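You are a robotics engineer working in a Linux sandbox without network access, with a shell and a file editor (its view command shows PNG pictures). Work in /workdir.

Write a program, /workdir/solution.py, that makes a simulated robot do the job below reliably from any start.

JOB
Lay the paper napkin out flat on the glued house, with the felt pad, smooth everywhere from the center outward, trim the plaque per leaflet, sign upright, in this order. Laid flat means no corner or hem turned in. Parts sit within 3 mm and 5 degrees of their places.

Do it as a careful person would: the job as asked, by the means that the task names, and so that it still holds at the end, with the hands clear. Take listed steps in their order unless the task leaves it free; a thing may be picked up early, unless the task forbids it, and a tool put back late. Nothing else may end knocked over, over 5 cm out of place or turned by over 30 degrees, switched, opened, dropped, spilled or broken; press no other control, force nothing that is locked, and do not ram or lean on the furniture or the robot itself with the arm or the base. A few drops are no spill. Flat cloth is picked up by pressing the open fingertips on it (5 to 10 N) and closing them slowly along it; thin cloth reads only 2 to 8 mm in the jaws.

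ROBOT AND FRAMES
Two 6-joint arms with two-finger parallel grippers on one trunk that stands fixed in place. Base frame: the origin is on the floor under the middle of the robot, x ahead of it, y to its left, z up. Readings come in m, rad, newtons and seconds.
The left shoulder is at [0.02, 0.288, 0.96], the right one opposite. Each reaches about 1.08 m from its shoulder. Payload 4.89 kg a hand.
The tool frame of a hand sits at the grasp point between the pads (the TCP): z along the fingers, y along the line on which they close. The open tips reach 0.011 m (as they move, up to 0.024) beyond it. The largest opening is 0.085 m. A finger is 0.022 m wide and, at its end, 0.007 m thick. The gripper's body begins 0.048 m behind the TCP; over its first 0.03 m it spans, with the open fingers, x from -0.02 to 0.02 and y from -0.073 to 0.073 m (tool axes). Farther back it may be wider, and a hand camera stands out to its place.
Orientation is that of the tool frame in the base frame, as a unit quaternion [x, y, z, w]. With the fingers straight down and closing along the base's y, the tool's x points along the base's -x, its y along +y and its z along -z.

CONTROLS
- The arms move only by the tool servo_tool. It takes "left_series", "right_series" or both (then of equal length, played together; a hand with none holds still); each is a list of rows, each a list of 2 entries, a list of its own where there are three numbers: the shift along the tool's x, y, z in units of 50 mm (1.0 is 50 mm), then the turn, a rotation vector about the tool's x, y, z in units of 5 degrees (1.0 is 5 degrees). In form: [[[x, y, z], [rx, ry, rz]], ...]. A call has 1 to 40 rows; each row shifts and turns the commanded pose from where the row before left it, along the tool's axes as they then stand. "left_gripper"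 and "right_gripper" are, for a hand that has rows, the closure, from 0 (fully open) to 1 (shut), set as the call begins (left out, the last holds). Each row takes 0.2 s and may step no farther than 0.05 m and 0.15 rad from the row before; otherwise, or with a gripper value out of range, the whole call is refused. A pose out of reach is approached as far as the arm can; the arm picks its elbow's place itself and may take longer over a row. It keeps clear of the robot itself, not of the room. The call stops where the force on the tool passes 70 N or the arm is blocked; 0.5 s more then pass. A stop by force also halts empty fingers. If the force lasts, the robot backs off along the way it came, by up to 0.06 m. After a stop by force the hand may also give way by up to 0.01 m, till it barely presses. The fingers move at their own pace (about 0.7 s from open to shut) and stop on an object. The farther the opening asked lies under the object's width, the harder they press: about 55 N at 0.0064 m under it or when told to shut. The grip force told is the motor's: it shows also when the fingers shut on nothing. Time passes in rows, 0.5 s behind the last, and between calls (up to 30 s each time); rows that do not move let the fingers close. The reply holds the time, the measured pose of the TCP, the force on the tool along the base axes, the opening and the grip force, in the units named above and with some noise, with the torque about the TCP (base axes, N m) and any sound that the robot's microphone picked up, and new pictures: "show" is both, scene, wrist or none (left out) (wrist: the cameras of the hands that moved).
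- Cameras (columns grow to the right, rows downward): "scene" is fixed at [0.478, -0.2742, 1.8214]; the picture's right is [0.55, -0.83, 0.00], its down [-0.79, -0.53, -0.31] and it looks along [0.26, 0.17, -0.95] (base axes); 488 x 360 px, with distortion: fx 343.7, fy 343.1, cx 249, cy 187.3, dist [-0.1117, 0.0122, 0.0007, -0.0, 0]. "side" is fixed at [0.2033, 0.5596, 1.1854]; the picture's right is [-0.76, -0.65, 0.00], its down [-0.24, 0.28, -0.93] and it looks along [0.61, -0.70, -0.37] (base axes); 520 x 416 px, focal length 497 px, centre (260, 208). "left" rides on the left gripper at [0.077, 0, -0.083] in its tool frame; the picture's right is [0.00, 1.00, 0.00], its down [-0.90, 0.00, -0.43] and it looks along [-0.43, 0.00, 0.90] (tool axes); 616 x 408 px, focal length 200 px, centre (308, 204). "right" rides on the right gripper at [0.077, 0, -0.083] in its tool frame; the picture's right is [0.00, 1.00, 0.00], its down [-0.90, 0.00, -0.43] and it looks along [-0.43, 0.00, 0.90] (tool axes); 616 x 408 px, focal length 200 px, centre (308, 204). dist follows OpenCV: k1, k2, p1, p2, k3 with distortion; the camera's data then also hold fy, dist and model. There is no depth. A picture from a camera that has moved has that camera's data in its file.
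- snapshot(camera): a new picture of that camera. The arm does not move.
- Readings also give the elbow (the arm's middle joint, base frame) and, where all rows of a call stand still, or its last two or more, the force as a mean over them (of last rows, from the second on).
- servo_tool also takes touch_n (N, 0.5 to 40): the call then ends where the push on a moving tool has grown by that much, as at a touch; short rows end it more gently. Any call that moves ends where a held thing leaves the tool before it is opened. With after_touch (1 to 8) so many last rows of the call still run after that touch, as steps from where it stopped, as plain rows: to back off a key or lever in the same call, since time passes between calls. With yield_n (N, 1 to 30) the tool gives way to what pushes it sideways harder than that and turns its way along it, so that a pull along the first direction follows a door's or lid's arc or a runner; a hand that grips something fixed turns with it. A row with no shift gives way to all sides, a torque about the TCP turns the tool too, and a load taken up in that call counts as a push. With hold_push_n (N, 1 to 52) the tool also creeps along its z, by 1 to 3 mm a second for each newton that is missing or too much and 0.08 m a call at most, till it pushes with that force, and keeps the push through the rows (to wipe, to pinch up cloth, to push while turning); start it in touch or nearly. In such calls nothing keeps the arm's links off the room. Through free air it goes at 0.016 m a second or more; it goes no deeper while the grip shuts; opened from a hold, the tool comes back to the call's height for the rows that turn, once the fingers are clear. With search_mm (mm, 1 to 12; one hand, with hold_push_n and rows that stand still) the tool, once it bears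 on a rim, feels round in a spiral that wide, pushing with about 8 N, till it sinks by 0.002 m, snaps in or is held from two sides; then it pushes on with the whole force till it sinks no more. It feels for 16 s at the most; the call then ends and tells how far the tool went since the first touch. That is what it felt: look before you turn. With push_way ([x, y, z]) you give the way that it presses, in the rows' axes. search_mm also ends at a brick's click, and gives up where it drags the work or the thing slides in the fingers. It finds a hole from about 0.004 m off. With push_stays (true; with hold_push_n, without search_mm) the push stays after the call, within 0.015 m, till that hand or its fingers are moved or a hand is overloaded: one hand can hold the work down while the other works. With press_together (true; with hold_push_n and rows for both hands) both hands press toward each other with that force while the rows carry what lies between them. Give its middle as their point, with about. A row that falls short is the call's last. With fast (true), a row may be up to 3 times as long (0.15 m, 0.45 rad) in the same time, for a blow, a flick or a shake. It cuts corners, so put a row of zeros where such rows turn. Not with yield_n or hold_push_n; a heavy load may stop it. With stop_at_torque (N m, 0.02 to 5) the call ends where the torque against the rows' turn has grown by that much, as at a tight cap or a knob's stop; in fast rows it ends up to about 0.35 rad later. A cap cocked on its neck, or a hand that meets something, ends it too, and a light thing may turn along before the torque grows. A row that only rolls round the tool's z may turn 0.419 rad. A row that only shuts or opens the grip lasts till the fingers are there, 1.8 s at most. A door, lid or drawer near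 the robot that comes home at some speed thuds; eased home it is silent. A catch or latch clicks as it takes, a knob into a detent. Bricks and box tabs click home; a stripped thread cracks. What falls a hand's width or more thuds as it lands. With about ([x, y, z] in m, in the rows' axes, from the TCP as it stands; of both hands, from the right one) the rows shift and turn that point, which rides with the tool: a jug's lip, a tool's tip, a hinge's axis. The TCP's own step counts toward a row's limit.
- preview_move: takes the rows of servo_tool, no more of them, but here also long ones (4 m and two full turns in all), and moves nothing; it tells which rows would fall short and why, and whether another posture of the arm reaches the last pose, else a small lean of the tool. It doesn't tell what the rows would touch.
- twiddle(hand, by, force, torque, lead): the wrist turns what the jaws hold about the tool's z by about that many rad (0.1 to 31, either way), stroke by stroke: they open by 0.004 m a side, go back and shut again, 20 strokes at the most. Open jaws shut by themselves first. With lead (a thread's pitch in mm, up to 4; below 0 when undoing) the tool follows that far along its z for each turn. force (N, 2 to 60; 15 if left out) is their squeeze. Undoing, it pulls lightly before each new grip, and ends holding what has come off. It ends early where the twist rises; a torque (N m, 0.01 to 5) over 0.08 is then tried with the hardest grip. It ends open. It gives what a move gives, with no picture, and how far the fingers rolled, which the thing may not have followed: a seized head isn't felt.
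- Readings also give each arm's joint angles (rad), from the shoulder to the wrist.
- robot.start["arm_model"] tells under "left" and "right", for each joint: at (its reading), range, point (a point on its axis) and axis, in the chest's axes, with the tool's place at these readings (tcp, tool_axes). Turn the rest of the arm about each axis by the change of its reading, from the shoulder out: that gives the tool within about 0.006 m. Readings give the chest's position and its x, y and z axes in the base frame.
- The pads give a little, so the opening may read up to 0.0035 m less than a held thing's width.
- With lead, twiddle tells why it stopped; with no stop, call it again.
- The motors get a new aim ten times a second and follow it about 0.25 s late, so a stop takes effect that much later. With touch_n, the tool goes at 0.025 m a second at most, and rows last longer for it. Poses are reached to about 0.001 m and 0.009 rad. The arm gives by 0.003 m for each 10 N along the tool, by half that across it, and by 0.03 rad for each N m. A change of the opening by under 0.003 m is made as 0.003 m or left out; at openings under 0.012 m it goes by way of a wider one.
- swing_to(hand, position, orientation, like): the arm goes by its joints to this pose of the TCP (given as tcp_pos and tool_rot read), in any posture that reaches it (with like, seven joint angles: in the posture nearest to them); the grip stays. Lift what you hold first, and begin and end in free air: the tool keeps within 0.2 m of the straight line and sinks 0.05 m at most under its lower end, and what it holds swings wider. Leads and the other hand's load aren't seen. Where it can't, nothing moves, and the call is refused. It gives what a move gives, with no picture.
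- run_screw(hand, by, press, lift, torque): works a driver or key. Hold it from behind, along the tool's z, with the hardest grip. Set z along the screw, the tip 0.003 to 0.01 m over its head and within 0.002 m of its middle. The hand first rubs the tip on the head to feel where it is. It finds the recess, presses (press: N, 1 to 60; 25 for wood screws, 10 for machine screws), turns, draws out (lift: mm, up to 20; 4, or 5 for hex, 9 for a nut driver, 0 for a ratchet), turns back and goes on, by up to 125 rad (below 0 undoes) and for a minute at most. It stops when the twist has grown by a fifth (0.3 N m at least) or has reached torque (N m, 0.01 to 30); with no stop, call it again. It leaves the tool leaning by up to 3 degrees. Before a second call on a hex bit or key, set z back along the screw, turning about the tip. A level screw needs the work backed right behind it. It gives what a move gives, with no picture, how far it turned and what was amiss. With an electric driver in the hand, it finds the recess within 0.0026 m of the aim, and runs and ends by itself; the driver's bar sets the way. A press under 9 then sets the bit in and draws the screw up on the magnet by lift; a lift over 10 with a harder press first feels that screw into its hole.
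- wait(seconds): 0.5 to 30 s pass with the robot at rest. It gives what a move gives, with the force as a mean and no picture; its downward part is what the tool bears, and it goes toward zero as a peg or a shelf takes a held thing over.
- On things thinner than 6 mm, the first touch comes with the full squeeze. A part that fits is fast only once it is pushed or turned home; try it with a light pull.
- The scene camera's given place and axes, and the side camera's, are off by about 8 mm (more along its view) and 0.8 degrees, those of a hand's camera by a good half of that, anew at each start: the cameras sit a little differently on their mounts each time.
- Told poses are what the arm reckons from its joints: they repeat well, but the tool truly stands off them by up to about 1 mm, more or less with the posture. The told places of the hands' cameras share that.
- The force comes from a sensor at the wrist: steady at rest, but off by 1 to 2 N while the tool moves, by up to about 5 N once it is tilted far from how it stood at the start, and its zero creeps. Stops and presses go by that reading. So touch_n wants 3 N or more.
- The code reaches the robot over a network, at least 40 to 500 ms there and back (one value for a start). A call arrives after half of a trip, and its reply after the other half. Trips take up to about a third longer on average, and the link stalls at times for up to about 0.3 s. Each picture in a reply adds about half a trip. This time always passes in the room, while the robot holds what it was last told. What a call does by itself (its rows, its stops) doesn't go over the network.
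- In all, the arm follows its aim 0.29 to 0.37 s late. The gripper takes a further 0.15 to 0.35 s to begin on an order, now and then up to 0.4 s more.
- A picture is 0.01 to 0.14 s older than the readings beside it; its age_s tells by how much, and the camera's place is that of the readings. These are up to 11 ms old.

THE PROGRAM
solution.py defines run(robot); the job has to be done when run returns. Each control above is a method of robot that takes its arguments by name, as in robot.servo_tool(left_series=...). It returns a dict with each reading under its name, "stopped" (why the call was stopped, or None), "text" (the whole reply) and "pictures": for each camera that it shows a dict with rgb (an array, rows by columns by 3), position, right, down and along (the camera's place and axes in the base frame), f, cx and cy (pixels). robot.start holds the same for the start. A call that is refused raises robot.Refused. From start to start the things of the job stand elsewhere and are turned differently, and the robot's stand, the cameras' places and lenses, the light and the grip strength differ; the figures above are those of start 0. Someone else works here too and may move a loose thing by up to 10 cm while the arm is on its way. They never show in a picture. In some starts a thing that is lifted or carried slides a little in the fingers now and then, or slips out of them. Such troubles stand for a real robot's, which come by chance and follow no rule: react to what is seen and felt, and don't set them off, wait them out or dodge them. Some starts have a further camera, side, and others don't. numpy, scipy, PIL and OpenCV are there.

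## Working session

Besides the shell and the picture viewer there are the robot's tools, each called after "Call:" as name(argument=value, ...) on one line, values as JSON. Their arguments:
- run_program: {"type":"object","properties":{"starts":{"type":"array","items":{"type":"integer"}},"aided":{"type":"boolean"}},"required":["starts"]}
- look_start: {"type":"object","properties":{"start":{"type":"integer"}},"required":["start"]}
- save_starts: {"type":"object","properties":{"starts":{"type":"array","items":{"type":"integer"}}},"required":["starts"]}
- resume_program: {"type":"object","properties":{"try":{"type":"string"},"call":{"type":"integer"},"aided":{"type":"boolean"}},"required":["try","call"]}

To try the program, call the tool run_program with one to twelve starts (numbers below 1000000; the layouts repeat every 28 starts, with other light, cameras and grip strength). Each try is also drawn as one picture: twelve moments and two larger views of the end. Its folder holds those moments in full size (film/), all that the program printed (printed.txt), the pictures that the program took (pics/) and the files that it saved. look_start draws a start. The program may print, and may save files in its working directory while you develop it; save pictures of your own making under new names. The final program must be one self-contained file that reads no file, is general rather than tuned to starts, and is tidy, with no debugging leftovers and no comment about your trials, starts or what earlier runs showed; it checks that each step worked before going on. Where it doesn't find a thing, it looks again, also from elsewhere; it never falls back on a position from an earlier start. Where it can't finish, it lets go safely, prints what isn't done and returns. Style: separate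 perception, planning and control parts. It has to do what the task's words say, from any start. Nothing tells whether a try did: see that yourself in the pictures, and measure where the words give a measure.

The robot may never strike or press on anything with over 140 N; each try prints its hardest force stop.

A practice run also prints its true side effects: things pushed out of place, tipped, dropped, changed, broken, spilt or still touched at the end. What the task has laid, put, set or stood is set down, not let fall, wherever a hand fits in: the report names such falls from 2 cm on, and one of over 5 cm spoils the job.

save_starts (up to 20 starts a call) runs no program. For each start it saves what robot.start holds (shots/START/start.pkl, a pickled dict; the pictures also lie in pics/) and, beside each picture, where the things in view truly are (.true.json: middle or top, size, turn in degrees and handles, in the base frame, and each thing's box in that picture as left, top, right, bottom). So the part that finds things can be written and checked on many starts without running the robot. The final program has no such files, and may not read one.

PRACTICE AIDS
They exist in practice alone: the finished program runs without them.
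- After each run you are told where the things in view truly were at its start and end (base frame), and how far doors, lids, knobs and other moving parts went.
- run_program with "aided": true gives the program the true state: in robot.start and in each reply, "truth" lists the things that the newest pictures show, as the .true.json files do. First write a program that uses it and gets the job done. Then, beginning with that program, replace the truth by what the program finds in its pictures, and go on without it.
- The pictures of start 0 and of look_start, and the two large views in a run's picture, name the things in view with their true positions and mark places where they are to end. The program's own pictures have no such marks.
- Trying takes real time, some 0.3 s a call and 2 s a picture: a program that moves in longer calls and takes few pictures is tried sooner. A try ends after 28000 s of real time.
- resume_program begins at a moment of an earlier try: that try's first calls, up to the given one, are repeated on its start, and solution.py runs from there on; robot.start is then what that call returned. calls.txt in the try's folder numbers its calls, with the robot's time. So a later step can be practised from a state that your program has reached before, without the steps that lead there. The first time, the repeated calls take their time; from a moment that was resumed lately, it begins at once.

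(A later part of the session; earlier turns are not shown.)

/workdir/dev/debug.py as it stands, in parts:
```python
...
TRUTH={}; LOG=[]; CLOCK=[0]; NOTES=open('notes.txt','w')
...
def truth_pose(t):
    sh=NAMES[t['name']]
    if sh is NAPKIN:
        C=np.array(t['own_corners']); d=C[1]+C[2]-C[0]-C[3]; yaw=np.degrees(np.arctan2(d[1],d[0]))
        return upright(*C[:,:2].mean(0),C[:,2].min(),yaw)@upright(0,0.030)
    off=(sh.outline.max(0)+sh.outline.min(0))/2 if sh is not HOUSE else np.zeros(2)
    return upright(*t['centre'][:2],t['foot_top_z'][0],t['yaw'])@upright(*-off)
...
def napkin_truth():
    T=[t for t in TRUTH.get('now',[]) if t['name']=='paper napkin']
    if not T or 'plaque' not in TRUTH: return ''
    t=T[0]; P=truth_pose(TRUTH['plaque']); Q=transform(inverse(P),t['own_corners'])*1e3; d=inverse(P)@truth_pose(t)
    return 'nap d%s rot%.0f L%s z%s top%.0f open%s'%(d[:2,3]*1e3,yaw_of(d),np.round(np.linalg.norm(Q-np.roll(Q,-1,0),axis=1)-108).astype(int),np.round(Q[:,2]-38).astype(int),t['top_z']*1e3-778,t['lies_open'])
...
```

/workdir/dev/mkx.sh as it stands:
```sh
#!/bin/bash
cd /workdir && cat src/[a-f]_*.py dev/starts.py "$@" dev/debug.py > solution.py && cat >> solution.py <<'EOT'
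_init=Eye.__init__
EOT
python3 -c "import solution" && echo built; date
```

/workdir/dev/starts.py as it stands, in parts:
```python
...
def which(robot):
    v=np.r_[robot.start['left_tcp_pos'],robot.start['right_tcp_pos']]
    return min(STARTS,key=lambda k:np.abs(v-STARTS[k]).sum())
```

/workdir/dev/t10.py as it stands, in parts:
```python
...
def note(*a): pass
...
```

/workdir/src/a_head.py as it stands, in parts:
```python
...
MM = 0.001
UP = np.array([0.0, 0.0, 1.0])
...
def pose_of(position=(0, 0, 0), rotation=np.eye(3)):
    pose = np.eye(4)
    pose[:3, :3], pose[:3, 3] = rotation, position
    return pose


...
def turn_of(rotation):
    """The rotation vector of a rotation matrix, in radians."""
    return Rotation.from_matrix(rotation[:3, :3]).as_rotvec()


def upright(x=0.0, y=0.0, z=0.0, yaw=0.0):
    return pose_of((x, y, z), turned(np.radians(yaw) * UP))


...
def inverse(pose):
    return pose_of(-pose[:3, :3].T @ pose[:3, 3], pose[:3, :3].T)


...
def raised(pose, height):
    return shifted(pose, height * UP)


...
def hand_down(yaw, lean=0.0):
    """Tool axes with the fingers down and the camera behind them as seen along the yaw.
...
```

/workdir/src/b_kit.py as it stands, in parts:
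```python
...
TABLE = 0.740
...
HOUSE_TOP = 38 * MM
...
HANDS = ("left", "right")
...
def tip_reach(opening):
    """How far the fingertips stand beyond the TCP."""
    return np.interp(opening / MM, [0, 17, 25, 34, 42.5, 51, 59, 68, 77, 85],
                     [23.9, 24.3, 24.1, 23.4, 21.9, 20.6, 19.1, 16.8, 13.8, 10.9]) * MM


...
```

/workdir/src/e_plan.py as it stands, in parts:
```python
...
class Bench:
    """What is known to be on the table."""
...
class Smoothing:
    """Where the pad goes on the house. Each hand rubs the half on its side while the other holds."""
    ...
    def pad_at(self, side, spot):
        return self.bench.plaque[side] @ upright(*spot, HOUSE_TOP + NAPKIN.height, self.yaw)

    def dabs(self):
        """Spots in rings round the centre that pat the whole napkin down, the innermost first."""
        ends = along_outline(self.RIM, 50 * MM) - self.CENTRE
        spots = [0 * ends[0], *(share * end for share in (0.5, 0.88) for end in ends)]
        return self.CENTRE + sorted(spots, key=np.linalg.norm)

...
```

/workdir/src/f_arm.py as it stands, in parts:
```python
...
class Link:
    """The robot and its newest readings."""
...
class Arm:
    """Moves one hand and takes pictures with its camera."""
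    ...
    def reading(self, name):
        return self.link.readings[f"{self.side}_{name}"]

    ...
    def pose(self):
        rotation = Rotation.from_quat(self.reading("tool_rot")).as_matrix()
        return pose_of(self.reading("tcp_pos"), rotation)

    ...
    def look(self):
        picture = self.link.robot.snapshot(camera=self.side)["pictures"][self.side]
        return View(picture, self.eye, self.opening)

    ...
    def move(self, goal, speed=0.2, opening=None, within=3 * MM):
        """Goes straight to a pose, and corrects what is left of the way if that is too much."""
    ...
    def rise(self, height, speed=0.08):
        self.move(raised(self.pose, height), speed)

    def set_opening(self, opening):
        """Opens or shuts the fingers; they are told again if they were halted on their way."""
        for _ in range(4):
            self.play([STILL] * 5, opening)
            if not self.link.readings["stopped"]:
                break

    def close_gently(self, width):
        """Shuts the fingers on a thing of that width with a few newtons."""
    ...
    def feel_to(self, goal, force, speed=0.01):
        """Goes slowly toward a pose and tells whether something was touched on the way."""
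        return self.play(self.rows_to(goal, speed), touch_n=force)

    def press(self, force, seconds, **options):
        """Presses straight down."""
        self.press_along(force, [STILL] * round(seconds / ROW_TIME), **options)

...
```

```bash
cd /workdir && cat > dev/x_base.py <<'EOF'
def true_of(name): return [truth_pose(t) for t in TRUTH['now'] if t['name']==name][0]
def lay_now(arm,P,v=70,w=19*MM,turn=4,back=4):
    nap=true_of('paper napkin'); nap[2,3]=TABLE
    hold=upright(0,v*MM)@pose_of(tip_reach(w)*UP,hand_down(90))
    arm.move(raised(nap@hold,.08),opening=w); arm.move(raised(nap@hold,.009),0.05,within=.7*MM); arm.move(raised(nap@hold,.006),0.05,within=.7*MM)
    arm.feel_to(raised(nap@hold,-.01),3); arm.press(5,1.2)
    for o in (w*2/3,w/3,0): arm.press(5,0.6,opening=o)
    at=lambda dy,dz: P@upright(0,(dy-back)*MM,HOUSE_TOP+dz*MM)@hold@upright(yaw=turn)
    arm.rise(0.16,0.1); arm.move(at(-110,120),0.1); arm.move(at(-110,105),.05); arm.move(at(-25,18),.05); arm.move(at(0,8),.05,within=.7*MM)
    arm.feel_to(at(0,-10),3); arm.press(4,0.6)
    for o in (w/2,w): arm.press(4,0.6,opening=o)
    arm.rise(0.08,0.05)
def take_pad(arm,T,lean,tips,hard):
    T=T.copy(); T[2,3]=TABLE; T=T if T[0,0]>0 else T@upright(yaw=180)
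    axes=hand_down(0,lean); low=axes@[11*MM*np.sign(lean),0,tip_reach(28*MM)]
    goal=T@pose_of(np.array([0,0,tips*MM])-low,axes)
    arm.move(raised(goal,.09),opening=48*MM); arm.move(raised(goal,.012),0.08); arm.move(goal,0.02,within=.6*MM)
    if hard: arm.set_opening(26*MM)
    else: arm.close_gently(28*MM)
    tool=inverse(T)@arm.pose; arm.rise(.09,.08); return tool
def tilts(arm,goal):
    d=np.degrees(turn_of(arm.pose@inverse(goal))); return 'tilt%5.2f%5.2f z%4.1f F%s T%s f%.0f'%(d[0],d[1],(arm.pose-goal)[2,3]*1e3,np.array(arm.reading('ft_force')),np.round(np.array(arm.reading('wrist_torque'))[:2]*100).astype(int),arm.reading('finger_force'))
def nap_off():
    return np.linalg.norm((inverse(truth_pose(TRUTH['plaque']))@true_of('paper napkin'))[:2,3])
EOF
cat > dev/x_dab.py <<'EOF'
VAR={3:dict(lean=16,tips=10,hard=1,N=4),5:dict(lean=0,tips=10,hard=1,N=4),13:dict(lean=16,tips=14,hard=0,N=2.5)}
def dab_try(robot,lean,tips,hard,N):
    link=Link(robot); arm,cam=Arm(link,'left'),Arm(link,'right'); P=truth_pose(TRUTH['plaque']); T=true_of('felt pad')
    cam.move(pose_of((P[0,3]-.02,P[1,3]-0.22,1.0),hand_down(0))); cam.move(pose_of((P[0,3],P[1,3]-0.22,0.88),hand_down(-90,-80)))
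    lay_now(arm,P); note('laid',cam.look() and napkin_truth())
    tool=take_pad(arm,T,lean,tips,hard)
    plan=Smoothing(Bench({s:P for s in HANDS},[],None,None))
    arm.move(raised(plan.pad_at('left',plan.CENTRE)@tool,.05),.12)
    for spot in plan.dabs():
        goal=plan.pad_at('left',spot)@tool
        arm.move(raised(goal,.015),.1); arm.move(raised(goal,.003),.05); arm.press(N,1.4); s=tilts(arm,goal); arm.rise(.015)
        note(spot/MM,s,cam.look() and napkin_truth()[4:-8])
        if nap_off()>.02: break
def run(robot):
    k=which(robot); note(k,VAR[k]); dab_try(robot,**VAR[k])
EOF
dev/mkx.sh dev/x_base.py dev/x_dab.py
```

```text
built
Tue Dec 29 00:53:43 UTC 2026
```

Call:
run_program(starts=[3,5,13], aided=true)

```text
start 3: the program ran to its end; ended at 243 s after 136 calls; force stops 0; side effects: none; picture: runs/054_start3/film.png
truly, at the start (base frame, m): paper napkin middle [0.732, 0.222, 0.741], its own corners [[0.664, 0.276, 0.74], [0.664, 0.168, 0.74], [0.772, 0.168, 0.74], [0.773, 0.276, 0.741]], 100% lying open; glued house top [0.765, 0.014, 0.778], turned -89.0 degrees; felt pad middle [0.902, 0.368, 0.759], turned 14.0 degrees; plaque middle [0.777, 0.014, 0.759], turned -89.0 degrees; roof slat middle [0.832, -0.328, 0.756], turned 160.0 degrees; roof slat middle [0.716, -0.399, 0.756], turned -58.0 degrees; chimney middle [0.67, -0.194, 0.755], turned 4.0 degrees; flat tree middle [0.771, -0.221, 0.753], turned -179.0 degrees; flat tree middle [0.929, -0.195, 0.753], turned -35.0 degrees; star middle [0.84, -0.427, 0.75], turned 75.0 degrees; snowflake disc middle [0.64, 0.355, 0.75], turned 94.0 degrees; noel sign middle [0.682, -0.489, 0.75], turned 178.0 degrees; gold tree middle [0.677, 0.407, 0.772],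 turned 180.0 degrees
truly, at the end (base frame, m): paper napkin middle [0.76, 0.016, 0.779], its own corners [[0.692, 0.068, 0.78], [0.693, -0.038, 0.782], [0.801, -0.038, 0.78], [0.801, 0.068, 0.784]], 100% lying open; glued house top [0.765, 0.014, 0.778], turned -89.0 degrees; felt pad middle [0.837, 0.014, 0.812], turned 1.0 degrees; plaque middle [0.777, 0.014, 0.759], turned -89.0 degrees; roof slat middle [0.832, -0.328, 0.756], turned 160.0 degrees; roof slat middle [0.716, -0.399, 0.756], turned -58.0 degrees; chimney middle [0.67, -0.194, 0.755], turned 4.0 degrees; flat tree middle [0.771, -0.221, 0.753], turned -179.0 degrees; flat tree middle [0.929, -0.195, 0.753], turned -35.0 degrees; star middle [0.84, -0.427, 0.75], turned 75.0 degrees; snowflake disc middle [0.64, 0.355, 0.75], turned 94.0 degrees; noel sign middle [0.682, -0.489, 0.75], turned 178.0 degrees; leaflet middle [1.149, -0.119, 0.873], turned -89.0 degrees; gold tree middle [0.677, 0.407, 0.772], turned 180.0 degrees

start 5: the program ran to its end; ended at 181 s after 126 calls; force stops 0; side effects: none; picture: runs/054_start5/film.png
truly, at the start (base frame, m): paper napkin middle [0.732, 0.222, 0.741], its own corners [[0.664, 0.276, 0.74], [0.664, 0.168, 0.74], [0.772, 0.168, 0.74], [0.773, 0.276, 0.741]], 100% lying open; glued house top [0.753, 0.012, 0.778], turned -92.0 degrees; felt pad middle [0.85, 0.346, 0.759], turned 143.0 degrees; plaque middle [0.765, 0.012, 0.759], turned -92.0 degrees; roof slat middle [0.633, -0.208, 0.756], turned -87.0 degrees; roof slat middle [0.778, -0.456, 0.756], turned -169.0 degrees; chimney middle [0.709, -0.346, 0.755], turned -44.0 degrees; flat tree middle [0.773, -0.193, 0.753], turned -178.0 degrees; flat tree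 middle [0.883, -0.365, 0.753], turned 95.0 degrees; star middle [0.885, -0.197, 0.75], turned -171.0 degrees; snowflake disc middle [0.726, 0.334, 0.75], turned 167.0 degrees; noel sign middle [0.692, -0.2, 0.75], turned -87.0 degrees; gold tree middle [0.677, 0.407, 0.772], turned 180.0 degrees; tiny house middle [0.677, 0.475, 0.773], turned -84.0 degrees
truly, at the end (base frame, m): paper napkin middle [0.751, -0.006, 0.78], its own corners [[0.701, 0.026, 0.798], [0.709, -0.063, 0.779], [0.786, -0.04, 0.782], [0.78, 0.026, 0.783]], 65% lying open; glued house top [0.753, 0.012, 0.778], turned -92.0 degrees; felt pad middle [0.697, -0.024, 0.811], turned 177.0 degrees; plaque middle [0.765, 0.012, 0.759], turned -92.0 degrees; roof slat middle [0.633, -0.208, 0.756], turned -87.0 degrees; roof slat middle [0.778, -0.456, 0.756], turned -169.0 degrees; chimney middle [0.709, -0.346, 0.755], turned -44.0 degrees; flat tree middle [0.773, -0.193, 0.753], turned -178.0 degrees; flat tree middle [0.883, -0.365, 0.753], turned 95.0 degrees; star middle [0.885, -0.197, 0.75], turned -171.0 degrees; snowflake disc middle [0.726, 0.334, 0.75], turned 167.0 degrees; noel sign middle [0.692, -0.2, 0.75], turned -87.0 degrees; leaflet middle [1.11, -0.057, 0.873], turned -77.0 degrees; gold tree middle [0.677, 0.407, 0.772], turned 180.0 degrees

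start 13: the program ran to its end; ended at 121 s after 74 calls; force stops 0; side effects: none; picture: runs/054_start13/film.png
truly, at the start (base frame, m): paper napkin middle [0.732, 0.222, 0.741], its own corners [[0.664, 0.276, 0.74], [0.664, 0.168, 0.74], [0.772, 0.168, 0.74], [0.773, 0.276, 0.741]], 100% lying open; glued house top [0.77, 0.013, 0.778], turned -86.0 degrees; felt pad middle [0.667, 0.341, 0.759], turned -82.0 degrees; plaque middle [0.782, 0.014, 0.759], turned -86.0 degrees; roof slat middle [0.64, -0.252, 0.756], turned -80.0 degrees; roof slat middle [0.925, -0.352, 0.756], turned 154.0 degrees; chimney middle [0.799, -0.353, 0.755], turned 78.0 degrees; flat tree middle [0.794, -0.225, 0.753], turned -169.0 degrees; flat tree middle [0.677, -0.484, 0.753], turned -99.0 degrees; star middle [0.909, -0.27, 0.75], turned -108.0 degrees; snowflake disc middle [0.623, 0.239, 0.75], turned 60.0 degrees; noel sign middle [0.708, -0.252, 0.75], turned -97.0 degrees; gold tree middle [0.677, 0.407, 0.772], turned 180.0 degrees; tiny house middle [0.677, 0.475, 0.773], turned -84.0 degrees
truly, at the end (base frame, m): paper napkin middle [0.762, 0.0, 0.782], its own corners [[0.711, 0.048, 0.807], [0.71, -0.051, 0.788], [0.782, -0.033, 0.789], [0.794, 0.022, 0.781]], 67% lying open; glued house top [0.77, 0.013, 0.778], turned -86.0 degrees; felt pad middle [0.742, -0.011, 0.813], turned 4.0 degrees; plaque middle [0.782, 0.014, 0.759], turned -86.0 degrees; roof slat middle [0.64, -0.252, 0.756], turned -80.0 degrees; roof slat middle [0.925, -0.352, 0.756], turned 154.0 degrees; chimney middle [0.799, -0.353, 0.755], turned 78.0 degrees; flat tree middle [0.794, -0.225, 0.753], turned -169.0 degrees; flat tree middle [0.677, -0.484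, 0.753], turned -99.0 degrees; star middle [0.909, -0.27, 0.75], turned -108.0 degrees; snowflake disc middle [0.623, 0.239, 0.75], turned 60.0 degrees; noel sign middle [0.708, -0.252, 0.75], turned -97.0 degrees; leaflet middle [1.121, 0.027, 0.873], turned -74.0 degrees; gold tree middle [0.677, 0.407, 0.772], turned 180.0 degrees
```

```bash
cd /workdir; for d in runs/054_*; do cut -c9-220 $d/notes.txt | tr -s ' '; done
```

```text
13 {'lean': 16, 'tips': 14, 'hard': 0, 'N': 2.5}
laid nap d[-0.1 -0.1] rot1 L[-1 1 -3 0] z[0 0 0 3] top7 open1.0
gentle 26.90 0.0281 2.6
[ 0. -12.] tilt 0.21-0.09 z-1.1 F[-0.2 0.2 0.6] T[-1 -4] f0 d[ 0.6 -0.4] rot1 L[ 0 2 -2 1] z[0 0 4 8] top18
STOP stopped in row 2 (left hand): the held thing left the tool; the commanded pose is now the measured one
[ 22. -19.5] tilt-0.19 0.24 z-1.4 F[-0.1 0.3 1.1] T[-2 -4] f33 d[ 0.7 -0.7] rot1 L[ 0 1 -3 1] z[0 0 5 8] top20
[-22. -19.5] tilt 0.22-0.22 z-1.2 F[-0.2 0.2 0.2] T[ 1 -6] f2 d[11.3 0.9] rot0 L[-11 -3 -33 -4] z[ 9 13 6 1] top28 
[22. 4.] tilt-0.08 0.24 z-1.6 F[-0.2 -0.5 2.4] T[-4 -7] f2 d[6.5 0.7] rot5 L[-10 -6 -35 -8] z[ 9 22 3 4] top30 
[-22. 4.] tilt 0.05 0.24 z-2.0 F[-0.2 0.9 2. ] T[-2 -8] f2 d[10.5 0.2] rot1 L[ -7 -11 -46 -15] z[18 24 4 6] top27
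STOP stopped in row 2 (left hand): the held thing left the tool; the commanded pose is now the measured one
[11. 16.2] tilt-0.08 0.24 z-2.3 F[-0.3 0.9 1.4] T[-1 -6] f34 d[15.4 -3.6] rot-8 L[ -5 -34 -45 -13] z[19 29 8 0] top29 
[-11. 16.3] tilt 0.21-0.09 z 1.3 F[0. 0.4 2.3] T[-3 -5] f3 d[16.3 -4.9] rot-7 L[ -6 -34 -52 -13] z[19 23 15 2] top27 
[ 0. -43.] tilt 0.27 0.02 z 1.1 F[-0.3 0. 2.7] T[ 2 -2] f3 d[18.1 -4.4] rot-9 L[-12 -33 -53 -17] z[28 20 16 3] top28 
 [ 22. -43.] tilt-0.17-0.33 z 0.2 F[0.1 0.2 2.5] T[-1 -7] f3 d[19.8 -4.2] rot-9 L[ -7 -34 -51 -17] z[29 10 11 3] top29 
3 {'lean': 16, 'tips': 10, 'hard': 1, 'N': 4}
laid nap d[-2.2 -0.7] rot-1 L[ 0 1 -2 0] z[0 1 0 4] top8 open1.0
[ 0. -12.] tilt-0.15 0.11 z 0.0 F[-1. 1. 5.] T[-10 -1] f18 d[-2.3 -1. ] rot-0 L[ 0 1 -2 1] z[0 1 4 8] top17
[ 22. -19.5] tilt 0.08-0.11 z 0.0 F[-0.1 0.5 4. ] T[-5 1] f17 d[-2.3 -1. ] rot-0 L[ 0 1 -2 1] z[0 1 4 9] top17
[-22. -19.5] tilt-0.15 0.11 z-0.2 F[0. 1.6 4.1] T[-4 0] f17 d[-2.2 -0.7] rot-1 L[ 0 1 -2 0] z[0 1 3 9] top16
[22. 4.] tilt 0.31-0.11 z-0.3 F[0.6 1.9 4.3] T[4 5] f17 d[-1.8 -1. ] rot-0 L[ 0 1 -2 0] z[ 0 1 1 11] top18
[-22. 4.] tilt-0.04-0.46 z-0.1 F[0.5 1. 3.2] T[-15 3] f17 d[-1.8 -1. ] rot-0 L[ 0 1 -2 -1] z[ 0 1 1 10] top17
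[11. 16.2] tilt 0.31 0.00 z-0.1 F[0.2 1.7 2.2] T[-12 4] f17 d[-1.8 -1. ] rot-0 L[ 0 1 -2 -1] z[ 0 1 1 10] top17
[-11. 16.3] tilt-0.39-0.23 z-0.4 F[0.8 0. 3.7] T[-2 12] f17 d[-1.7 -0.7] rot-1 L[ 0 1 -2 0] z[0 1 2 9] top14
[ 0. -43.] tilt-0.15 0.22 z-0.2 F[-0.6 -0.9 3.6] T[13 -1] f18 d[-1.7 -0.7] rot-1 L[ 0 1 -2 0] z[0 1 2 9] top14
 [ 22. -43.] tilt 0.31 0.00 z-0.2 F[-0.5 1.3 3.6] T[3 1] f17 d[-1.3 -0.5] rot-0 L[ 0 0 -2 0] z[ 1 1 2 10] top14
 [-22. -43.] tilt-0.39-0.01 z-0.6 F[-0.8 0.9 4.3] T[-7 -8] f17 d[-1.3 -0.5] rot-0 L[ 0 0 -2 0] z[ 1 1 2 10] top14
 [ 0. 28.5] tilt 0.08-0.11 z-0.3 F[-0.2 0.4 3.7] T[-6 1] f17 d[-1.3 -0.5] rot-0 L[ 0 0 -2 0] z[ 1 1 2 10] top14
 [ 38.7 -25.2] tilt-0.26-0.12 z-0.3 F[-0.1 0.8 5.2] T[-6 9] f17 d[-1.3 -0.5] rot-0 L[ 0 0 -2 0] z[ 1 1 2 10] top14
 [-38.7 -25.2] tilt-0.37-0.01 z-0.2 F[-1. 0.9 2.7] T[-11 -11] f17 d[-1.3 -0.5] rot-0 L[ 0 0 -2 0] z[ 1 1 2 10] top14
 [38.7 16.2] tilt 0.08-0.11 z-0.3 F[0.2 0.2 3.6] T[-3 6] f17 d[-1.3 -0.5] rot-0 L[ 0 0 -2 0] z[ 1 1 3 10] top13
 [-38.7 16.2] tilt-0.14-0.00 z-0.3 F[1. 0.5 3.9] T[ 7 12] f17 d[-1.4 -0.2] rot-1 L[ 0 0 -3 1] z[4 1 3 5] top9
 [19.4 37.7] tilt-0.03-0.23 z-0.3 F[0. 1.3 3.2] T[-11 1] f17 d[-1.1 -0.2] rot-1 L[ 0 0 -2 1] z[4 1 1 6] top6
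 [-19.4 37.7] tilt-0.14-0.23 z-0.2 F[0.2 0.4 2.4] T[-6 5] f18 d[-1.1 -0.2] rot-1 L[ 0 0 -2 1] z[4 1 2 6] top6
 [ 0. -66.6] tilt 0.21 0.00 z-0.3 F[-0.8 1.7 4. ] T[-2 -6] f17 d[-0.9 -0.2] rot-1 L[-1 0 -2 1] z[4 6 2 6] top6
 [ 38.7 -66.6] tilt 0.21 0.00 z 0.1 F[-0.5 -0.1 1.5] T[ 0 -2] f18 d[-0.9 -0.2] rot-1 L[-1 0 -2 1] z[4 6 2 6] top6
 [-38.7 -66.6] tilt-0.60-0.12 z-0.3 F[-0.5 -0.8 3.4] T[-7 -4] f17 d[-1.1 -0.2] rot-1 L[-2 0 -2 1] z[2 4 2 6] top6
 [ 0. 59.3] tilt 0.08-0.11 z-0.3 F[ 0.2 -0.1 2.4] T[0 4] f17 d[-1.1 -0.2] rot-1 L[-2 0 -2 1] z[2 4 2 6] top6
5 {'lean': 0, 'tips': 10, 'hard': 1, 'N': 4}
laid nap d[-3.3 0.8] rot-1 L[ 0 0 -4 0] z[0 0 4 1] top7 open1.0
[ 0. -12.] tilt 0.20-0.16 z-0.2 F[-0.1 3. 4. ] T[-9 -7] f20 d[-3.2 -0.4] rot-2 L[ 0 0 -4 1] z[ 0 0 11 9] top20
[ 22. -19.5] tilt 0.20-0.04 z-0.4 F[-0.4 3.1 4.4] T[-16 3] f21 d[-3.2 -0.4] rot-2 L[ 0 0 -4 1] z[ 0 0 10 10] top20
[-22. -19.5] tilt-0.37 0.20 z-0.4 F[0.3 0.8 2.9] T[-12 8] f20 d[-3.2 -0.4] rot-2 L[ 0 0 -4 1] z[ 0 0 10 10] top20
[22. 4.] tilt 0.20-0.16 z-0.3 F[0.6 3.1 4.1] T[-9 3] f20 d[-2.8 -0.1] rot-1 L[ 0 1 -2 0] z[ 0 0 2 12] top22
[-22. 4.] tilt 0.08-0.04 z-0.4 F[0.9 1.8 3.4] T[-5 9] f20 d[-3. 0.1] rot-1 L[ 0 1 -2 0] z[0 0 2 6] top19
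[11. 16.2] tilt 0.31-0.05 z-0.3 F[-0.4 2.1 4.4] T[2 2] f20 d[-2.8 0.4] rot-1 L[ 0 1 -2 1] z[0 0 2 6] top19
[-11. 16.3] tilt-0.38-0.15 z-0.2 F[ 0.8 -0.2 3.2] T[-20 8] f20 d[-2.6 0.4] rot-1 L[ 0 1 -3 1] z[4 0 3 7] top12
[ 0. -43.] tilt-0.03 0.19 z-0.1 F[-0.6 2.7 5.4] T[-12 6] f20 d[-2.6 0.4] rot-1 L[ 0 1 -3 1] z[4 0 3 7] top12
 [ 22. -43.] tilt 0.08-0.04 z-0.6 F[0.9 0.8 3.4] T[-13 9] f20 d[-2.6 0.4] rot-1 L[ 0 1 -3 1] z[4 0 3 7] top12
 [-22. -43.] tilt 0.08-0.38 z-0.3 F[1. 1.8 3.9] T[-5 12] f20 d[-2.6 0.4] rot-1 L[ 0 1 -3 1] z[3 0 3 8] top12
 [ 0. 28.5] tilt 0.20-0.04 z-0.2 F[0.1 2.8 4.6] T[-4 1] f20 d[-1.9 0.1] rot-1 L[-1 1 -4 1] z[ 5 0 3 12] top12
 [ 38.7 -25.2] tilt 0.20 0.07 z-0.3 F[-0.1 1.8 2.8] T[-12 3] f20 d[-1.8 -0.1] rot-1 L[-1 0 -5 1] z[ 5 7 4 12] top12
 [-38.7 -25.2] tilt-0.03-0.04 z-0.5 F[1.7 1.2 2.6] T[-9 13] f20 d[8.6 1.9] rot-4 L[-11 -1 -28 -23] z[20 7 4 16] top20 
 [38.7 16.2] tilt 0.20 0.19 z-0.2 F[-0.3 1.7 5. ] T[-3 7] f20 d[8.6 1.9] rot-4 L[-11 -1 -28 -23] z[20 8 3 16] top20 
 [-38.7 16.2] tilt 0.09 0.07 z-0.3 F[-1. 1.3 4.9] T[-13 -4] f21 d[9.3 2.9] rot-5 L[-11 -1 -29 -19] z[20 7 3 7] top20 
 [19.4 37.7] tilt-0.15-0.27 z-0.2 F[0.7 0.8 3.9] T[-10 10] f20 d[9.5 2.9] rot-5 L[-11 -1 -30 -18] z[20 7 3 8] top20 
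 [-19.4 37.7] tilt 0.20 0.07 z 0.0 F[0.5 2. 3.7] T[-11 8] f20 d[9.9 2.8] rot-6 L[-10 0 -33 -18] z[19 8 4 3] top19
 [ 0. -66.6] tilt 0.19-0.27 z-0.3 F[0.5 2. 4.8] T[-7 5] f20 d[11.9 7.6] rot5 L[-24 -20 -37 -23] z[15 28 3 4] top28 
 [ 38.7 -66.6] tilt 0.20-0.27 z-0.3 F[-0.1 1.7 4.7] T[-6 -7] f20 d[21.7 9.6] rot7 L[-17 -28 -42 -28] z[20 1 4 5] top20 
```

```bash
cd /workdir && wc -l src/*.py dev/*.py dev/*.sh && cat src/a_head.py src/b_kit.py
```

```text
   127 src/a_head.py
   149 src/b_kit.py
   464 src/c_see.py
    54 src/d_kin.py
   268 src/e_plan.py
   127 src/f_arm.py
   211 src/g_work.py
   145 src/h_paper.py
    55 src/i_trim.py
    41 dev/collect.py
    17 dev/data.py
    51 dev/debug.py
    49 dev/lib.py
    11 dev/nap.py
     4 dev/run_paper.py
     6 dev/run_parts.py
     6 dev/show.py
    12 dev/side.py
     4 dev/starts.py
     5 dev/t1.py
    17 dev/t10.py
    10 dev/t11.py
    11 dev/t12.py
    11 dev/t2.py
    22 dev/t3.py
     8 dev/t4.py
    22 dev/t5.py
    14 dev/t6.py
    22 dev/t7.py
    12 dev/t8.py
    11 dev/t9.py
    41 dev/t_col.py
    11 dev/t_kin.py
    24 dev/x_base.py
    15 dev/x_dab.py
    34 dev/x_lay.py
    17 dev/x_pad.py
    11 dev/zoom.py
     3 dev/mk.sh
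     5 dev/mkx.sh
  2127 total
"""Lay and smooth the napkin on the plaque's house, then trim the plaque per leaflet.

The file has five parts: the kit and the hand as known beforehand, geometry, perception,
planning and control. Lengths are in metres and angles in degrees unless told otherwise.
A pose is a 4 x 4 matrix in the robot's base frame.
"""
import itertools
from dataclasses import dataclass, field, replace
from functools import cached_property

import cv2
import numpy as np
from scipy import ndimage
from scipy.spatial import cKDTree
from scipy.spatial.transform import Rotation

MM = 0.001
UP = np.array([0.0, 0.0, 1.0])


class Trouble(Exception):
    """A step could not be done."""


class Dropped(Trouble):
    """A thing has left the hand that held it."""


# ======================================================================================
# Geometry
# ======================================================================================

def pose_of(position=(0, 0, 0), rotation=np.eye(3)):
    pose = np.eye(4)
    pose[:3, :3], pose[:3, 3] = rotation, position
    return pose


def turned(vector):
    """The rotation matrix of a rotation vector in radians."""
    return cv2.Rodrigues(np.asarray(vector, float))[0]


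def turn_of(rotation):
    """The rotation vector of a rotation matrix, in radians."""
    return Rotation.from_matrix(rotation[:3, :3]).as_rotvec()


def upright(x=0.0, y=0.0, z=0.0, yaw=0.0):
    return pose_of((x, y, z), turned(np.radians(yaw) * UP))


def yaw_of(pose):
    return np.degrees(np.arctan2(pose[1, 0], pose[0, 0]))


def tilt_of(pose):
    return np.degrees(np.arccos(np.clip(pose[2, 2], -1, 1)))


def inverse(pose):
    return pose_of(-pose[:3, :3].T @ pose[:3, 3], pose[:3, :3].T)


def transform(pose, points):
    return np.asarray(points) @ pose[:3, :3].T + pose[:3, 3]


def shifted(pose, shift):
    return pose_of(pose[:3, 3] + shift, pose[:3, :3])


def raised(pose, height):
    return shifted(pose, height * UP)


def nudged(pose, step):
    """The pose after a shift and a turn (radians) in its own axes."""
    return pose @ pose_of(step[:3], turned(step[3:6]))


def distance(a, b):
    return np.linalg.norm(a[:3, 3] - b[:3, 3])


def angle_between(a, b):
    return np.degrees(np.linalg.norm(turn_of(a[:3, :3].T @ b[:3, :3])))


def unit(vector):
    return vector / np.linalg.norm(vector, axis=-1, keepdims=True)


def at_height(points, z):
    return np.column_stack([points, np.broadcast_to(z, len(points))])


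def hand_down(yaw, lean=0.0):
    """Tool axes with the fingers down and the camera behind them as seen along the yaw.

    With a lean the fingers point that much forward and the camera comes down.
    """
    lean = turned([0, -np.radians(lean), 0])
    return turned(np.radians(yaw) * UP) @ lean @ np.diag([-1.0, 1.0, -1.0])


def leaning(direction, angle):
    """The rotation that swings what points down toward a level direction."""
    return turned(np.radians(angle) * unit(np.cross([*direction[:2], 0], UP)))


def along_outline(outline, spacing):
    """Points round a polygon: its corners, and more between them so that none is far from the next."""
    return np.vstack([np.linspace(a, b, int(np.linalg.norm(b - a) / spacing) + 1, endpoint=False)
                      for a, b in zip(outline, np.roll(outline, -1, axis=0))])


def outline_distance(outline, points):
    """Distance of points in the plane from a polygon, negative inside it."""
    sides = np.roll(outline, -1, axis=0) - outline
    offset = points[:, None] - outline
    along = np.clip((offset * sides).sum(2) / (sides ** 2).sum(1), 0, 1)
    gap = np.linalg.norm(offset - along[..., None] * sides, axis=2).min(1)
    spans = (offset[..., 1] < 0) != (offset[..., 1] < sides[:, 1])
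    left = (sides[:, 0] * offset[..., 1] > sides[:, 1] * offset[..., 0]) == (sides[:, 1] > 0)
    return np.where((spans & left).sum(1) % 2, -gap, gap)


# ======================================================================================
# The kit, as the leaflet draws it, and the hand
# ======================================================================================

TABLE = 0.740
BOARD_TOP = 18 * MM
HOUSE_TOP = 38 * MM
PEG_HEIGHT = 8 * MM


def polygon(*corners):
    return np.array(corners, float) * MM


def rectangle(length, width):
    x, y = length / 2, width / 2
    return polygon((-x, -y), (x, -y), (x, y), (-x, y))


def mirrored(*right_half):
    """A polygon from its right half, listed from the bottom up."""
    return polygon(*right_half, *[(-x, y) for x, y in reversed(right_half) if x])


def rosette(radii, count):
    angles = np.pi / 2 + 2 * np.pi * np.arange(count) / count
    return np.resize(radii, count)[:, None] * np.column_stack([np.cos(angles), np.sin(angles)]) * MM


@dataclass(frozen=True, eq=False)
class Shape:
    """A prism on its own xy plane that looks the same after `symmetry` turns about z."""
    name: str
    outline: np.ndarray
    height: float
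    colour: str
    symmetry: int = 1
    base: float = 0.0

    @property
    def radius(self):
        return np.linalg.norm(self.outline, axis=1).max()

    @property
    def corners(self):
        return np.vstack([at_height(self.outline, self.base), at_height(self.outline, self.height)])

    @property
    def turns(self):
        return [upright(yaw=360 * k / self.symmetry) for k in range(self.symmetry)]

    @cached_property
    def top(self):
        """Points all over its top."""
        steps = np.arange(-self.radius, self.radius, max(4 * MM, self.radius / 25))
        grid = np.stack(np.meshgrid(steps, steps), axis=-1).reshape(-1, 2)
        inner = grid[outline_distance(self.outline, grid) < 0]
        return at_height(np.vstack([inner, along_outline(self.outline, 3 * MM)]), self.height)


GABLE = mirrored((54, -84), (54, 24), (0, 84))
BOARD = Shape("board", rectangle(268.5, 278.5), BOARD_TOP, "board")
HOUSE = Shape("house", GABLE, HOUSE_TOP, "white", base=BOARD_TOP)
NAPKIN = Shape("napkin", GABLE, 0.5 * MM, "checked")
PAD = Shape("felt pad", mirrored((21.5, -13.5), (23.5, -11.5), (23.5, 11.5), (21.5, 13.5)),
            37.5 * MM, "teal", 2, base=5.5 * MM)  # its handle, which stands on the felt
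CHIMNEY = Shape("chimney", polygon((11, -38.5), (11, 38.5), (-11, 38.5), (-11, -14.5)),
                30 * MM, "red")
SLAT = Shape("roof slat", mirrored((42, -7), (57.5, 7)), 32 * MM, "dark")
TREE = Shape("tree", mirrored((8, -41), (8, -23), (25, -23), (11.5, 0), (19, 0), (8, 19), (13, 19),
                              (0, 41)), 26 * MM, "green")
STAR = Shape("star", rosette((26, 13), 10), 20 * MM, "gold", 5)
DISC = Shape("snowflake disc", rosette((21,), 36), 20 * MM, "blue", 6)
SIGN = Shape("sign", rectangle(100, 26), 20 * MM, "cream")
LETTERS = (polygon((-33, -8), (-33, 8), (-21, -8), (-21, 8)),
           polygon((-7.5, 8.5), (-13, 6), (-14.5, 0), (-13, -6), (-7.5, -8.5), (-2, -6), (-0.5, 0),
                   (-2, 6), (-7.5, 8.5)),
           polygon((17, 8), (7.5, 8), (7.5, 0), (14, 0), (7.5, 0), (7.5, -8), (17, -8)),
           polygon((26, 8), (26, -8), (36, -8)))


def on_board(x, y, yaw=0.0):
    return upright(x * MM, y * MM, BOARD_TOP, yaw)


# The trimmings in the leaflet's order. Seen from above, the plaque's y points to the roof's ridge.
PLACES = ((CHIMNEY, on_board(47.1, 93)),
          (SLAT, on_board(34.8, 62.5, -48)), (SLAT, on_board(-34.8, 62.5, 48)),
          (TREE, on_board(102, -51)), (TREE, on_board(-102, -51)),
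          (DISC, on_board(104, 98)), (STAR, on_board(-95, 98)),
          (SIGN, on_board(0, -120)))


@dataclass(frozen=True)
class Grip:
    """A way to take a thing, in its own axes and in millimetres."""
    x: float
    y: float
    yaw: float    # of the direction square to the line on which the fingers close
    width: float
    tips: float   # how high above its bottom the fingers end
    cost: float = 0.0


PINCH = Grip(0, -70, 90, 1.6, 0)
GRIPS = {PAD: [Grip(0, 0, 0, 28, 4.8)],
         CHIMNEY: [Grip(0, 10.5, 90, 22, 8)],
         SLAT: [Grip(x, 0, 0, 14, 22.5, abs(x) / 30) for x in (0, -32, 35)],
         TREE: [Grip(0, 4, 90, 38, 4), Grip(12.5, 9, 21.3, 68.7, 4, 1.5),
                Grip(-12.5, 9, -21.3, 68.7, 4, 1.5)],
         STAR: [Grip(0, 4, 90, 49.5, 4)],
         DISC: [Grip(0, 0, yaw, 42, 4) for yaw in (0, 20, 40)],
         SIGN: [Grip(x, 0, 0, 26, 4, abs(x) / 15) for x in (0, -20, 20)]}

HANDS = ("left", "right")
FULL_OPENING = 85 * MM
CAMERA = np.array([77, 0, -83]) * MM


def other_hand(side):
    return HANDS[side == "left"]


def tip_reach(opening):
    """How far the fingertips stand beyond the TCP."""
    return np.interp(opening / MM, [0, 17, 25, 34, 42.5, 51, 59, 68, 77, 85],
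                     [23.9, 24.3, 24.1, 23.4, 21.9, 20.6, 19.1, 16.8, 13.8, 10.9]) * MM


def hand_boxes(opening):
    """The hand as boxes in the tool frame, each by its low and high corner; finger pads first."""
    inner, tip = opening / 2 / MM, tip_reach(opening) / MM
    finger = [((-11, inner, tip - 38), (11, inner + 8, tip)),
              ((-11, inner, tip - 38), (11, inner + 13, tip - 10)),
              ((-14, inner, tip - 46), (14, inner + 18, tip - 34)),
              ((-14, inner, tip - 66), (14, inner + 31, tip - 45)),
              ((-20, 10 + max(inner - 25, 0), -95), (20, max(inner + 31, 66), tip - 60))]
    boxes = []
    for (x0, y0, z0), (x1, y1, z1) in finger:
        boxes += [((x0, y0, z0), (x1, y1, z1)), ((x0, -y1, z0), (x1, -y0, z1))]
    boxes += [((-20, -30, -80), (20, 30, -58)), ((-36, -48, -200), (36, 48, -70)),
              ((-59, -25, -130), (-30, 25, -72)), ((38, -22, -125), (100, 22, -75))]
    return np.array(boxes, float) * MM


def box_corners(box):
    return np.array(list(itertools.product(*box.T)))
```

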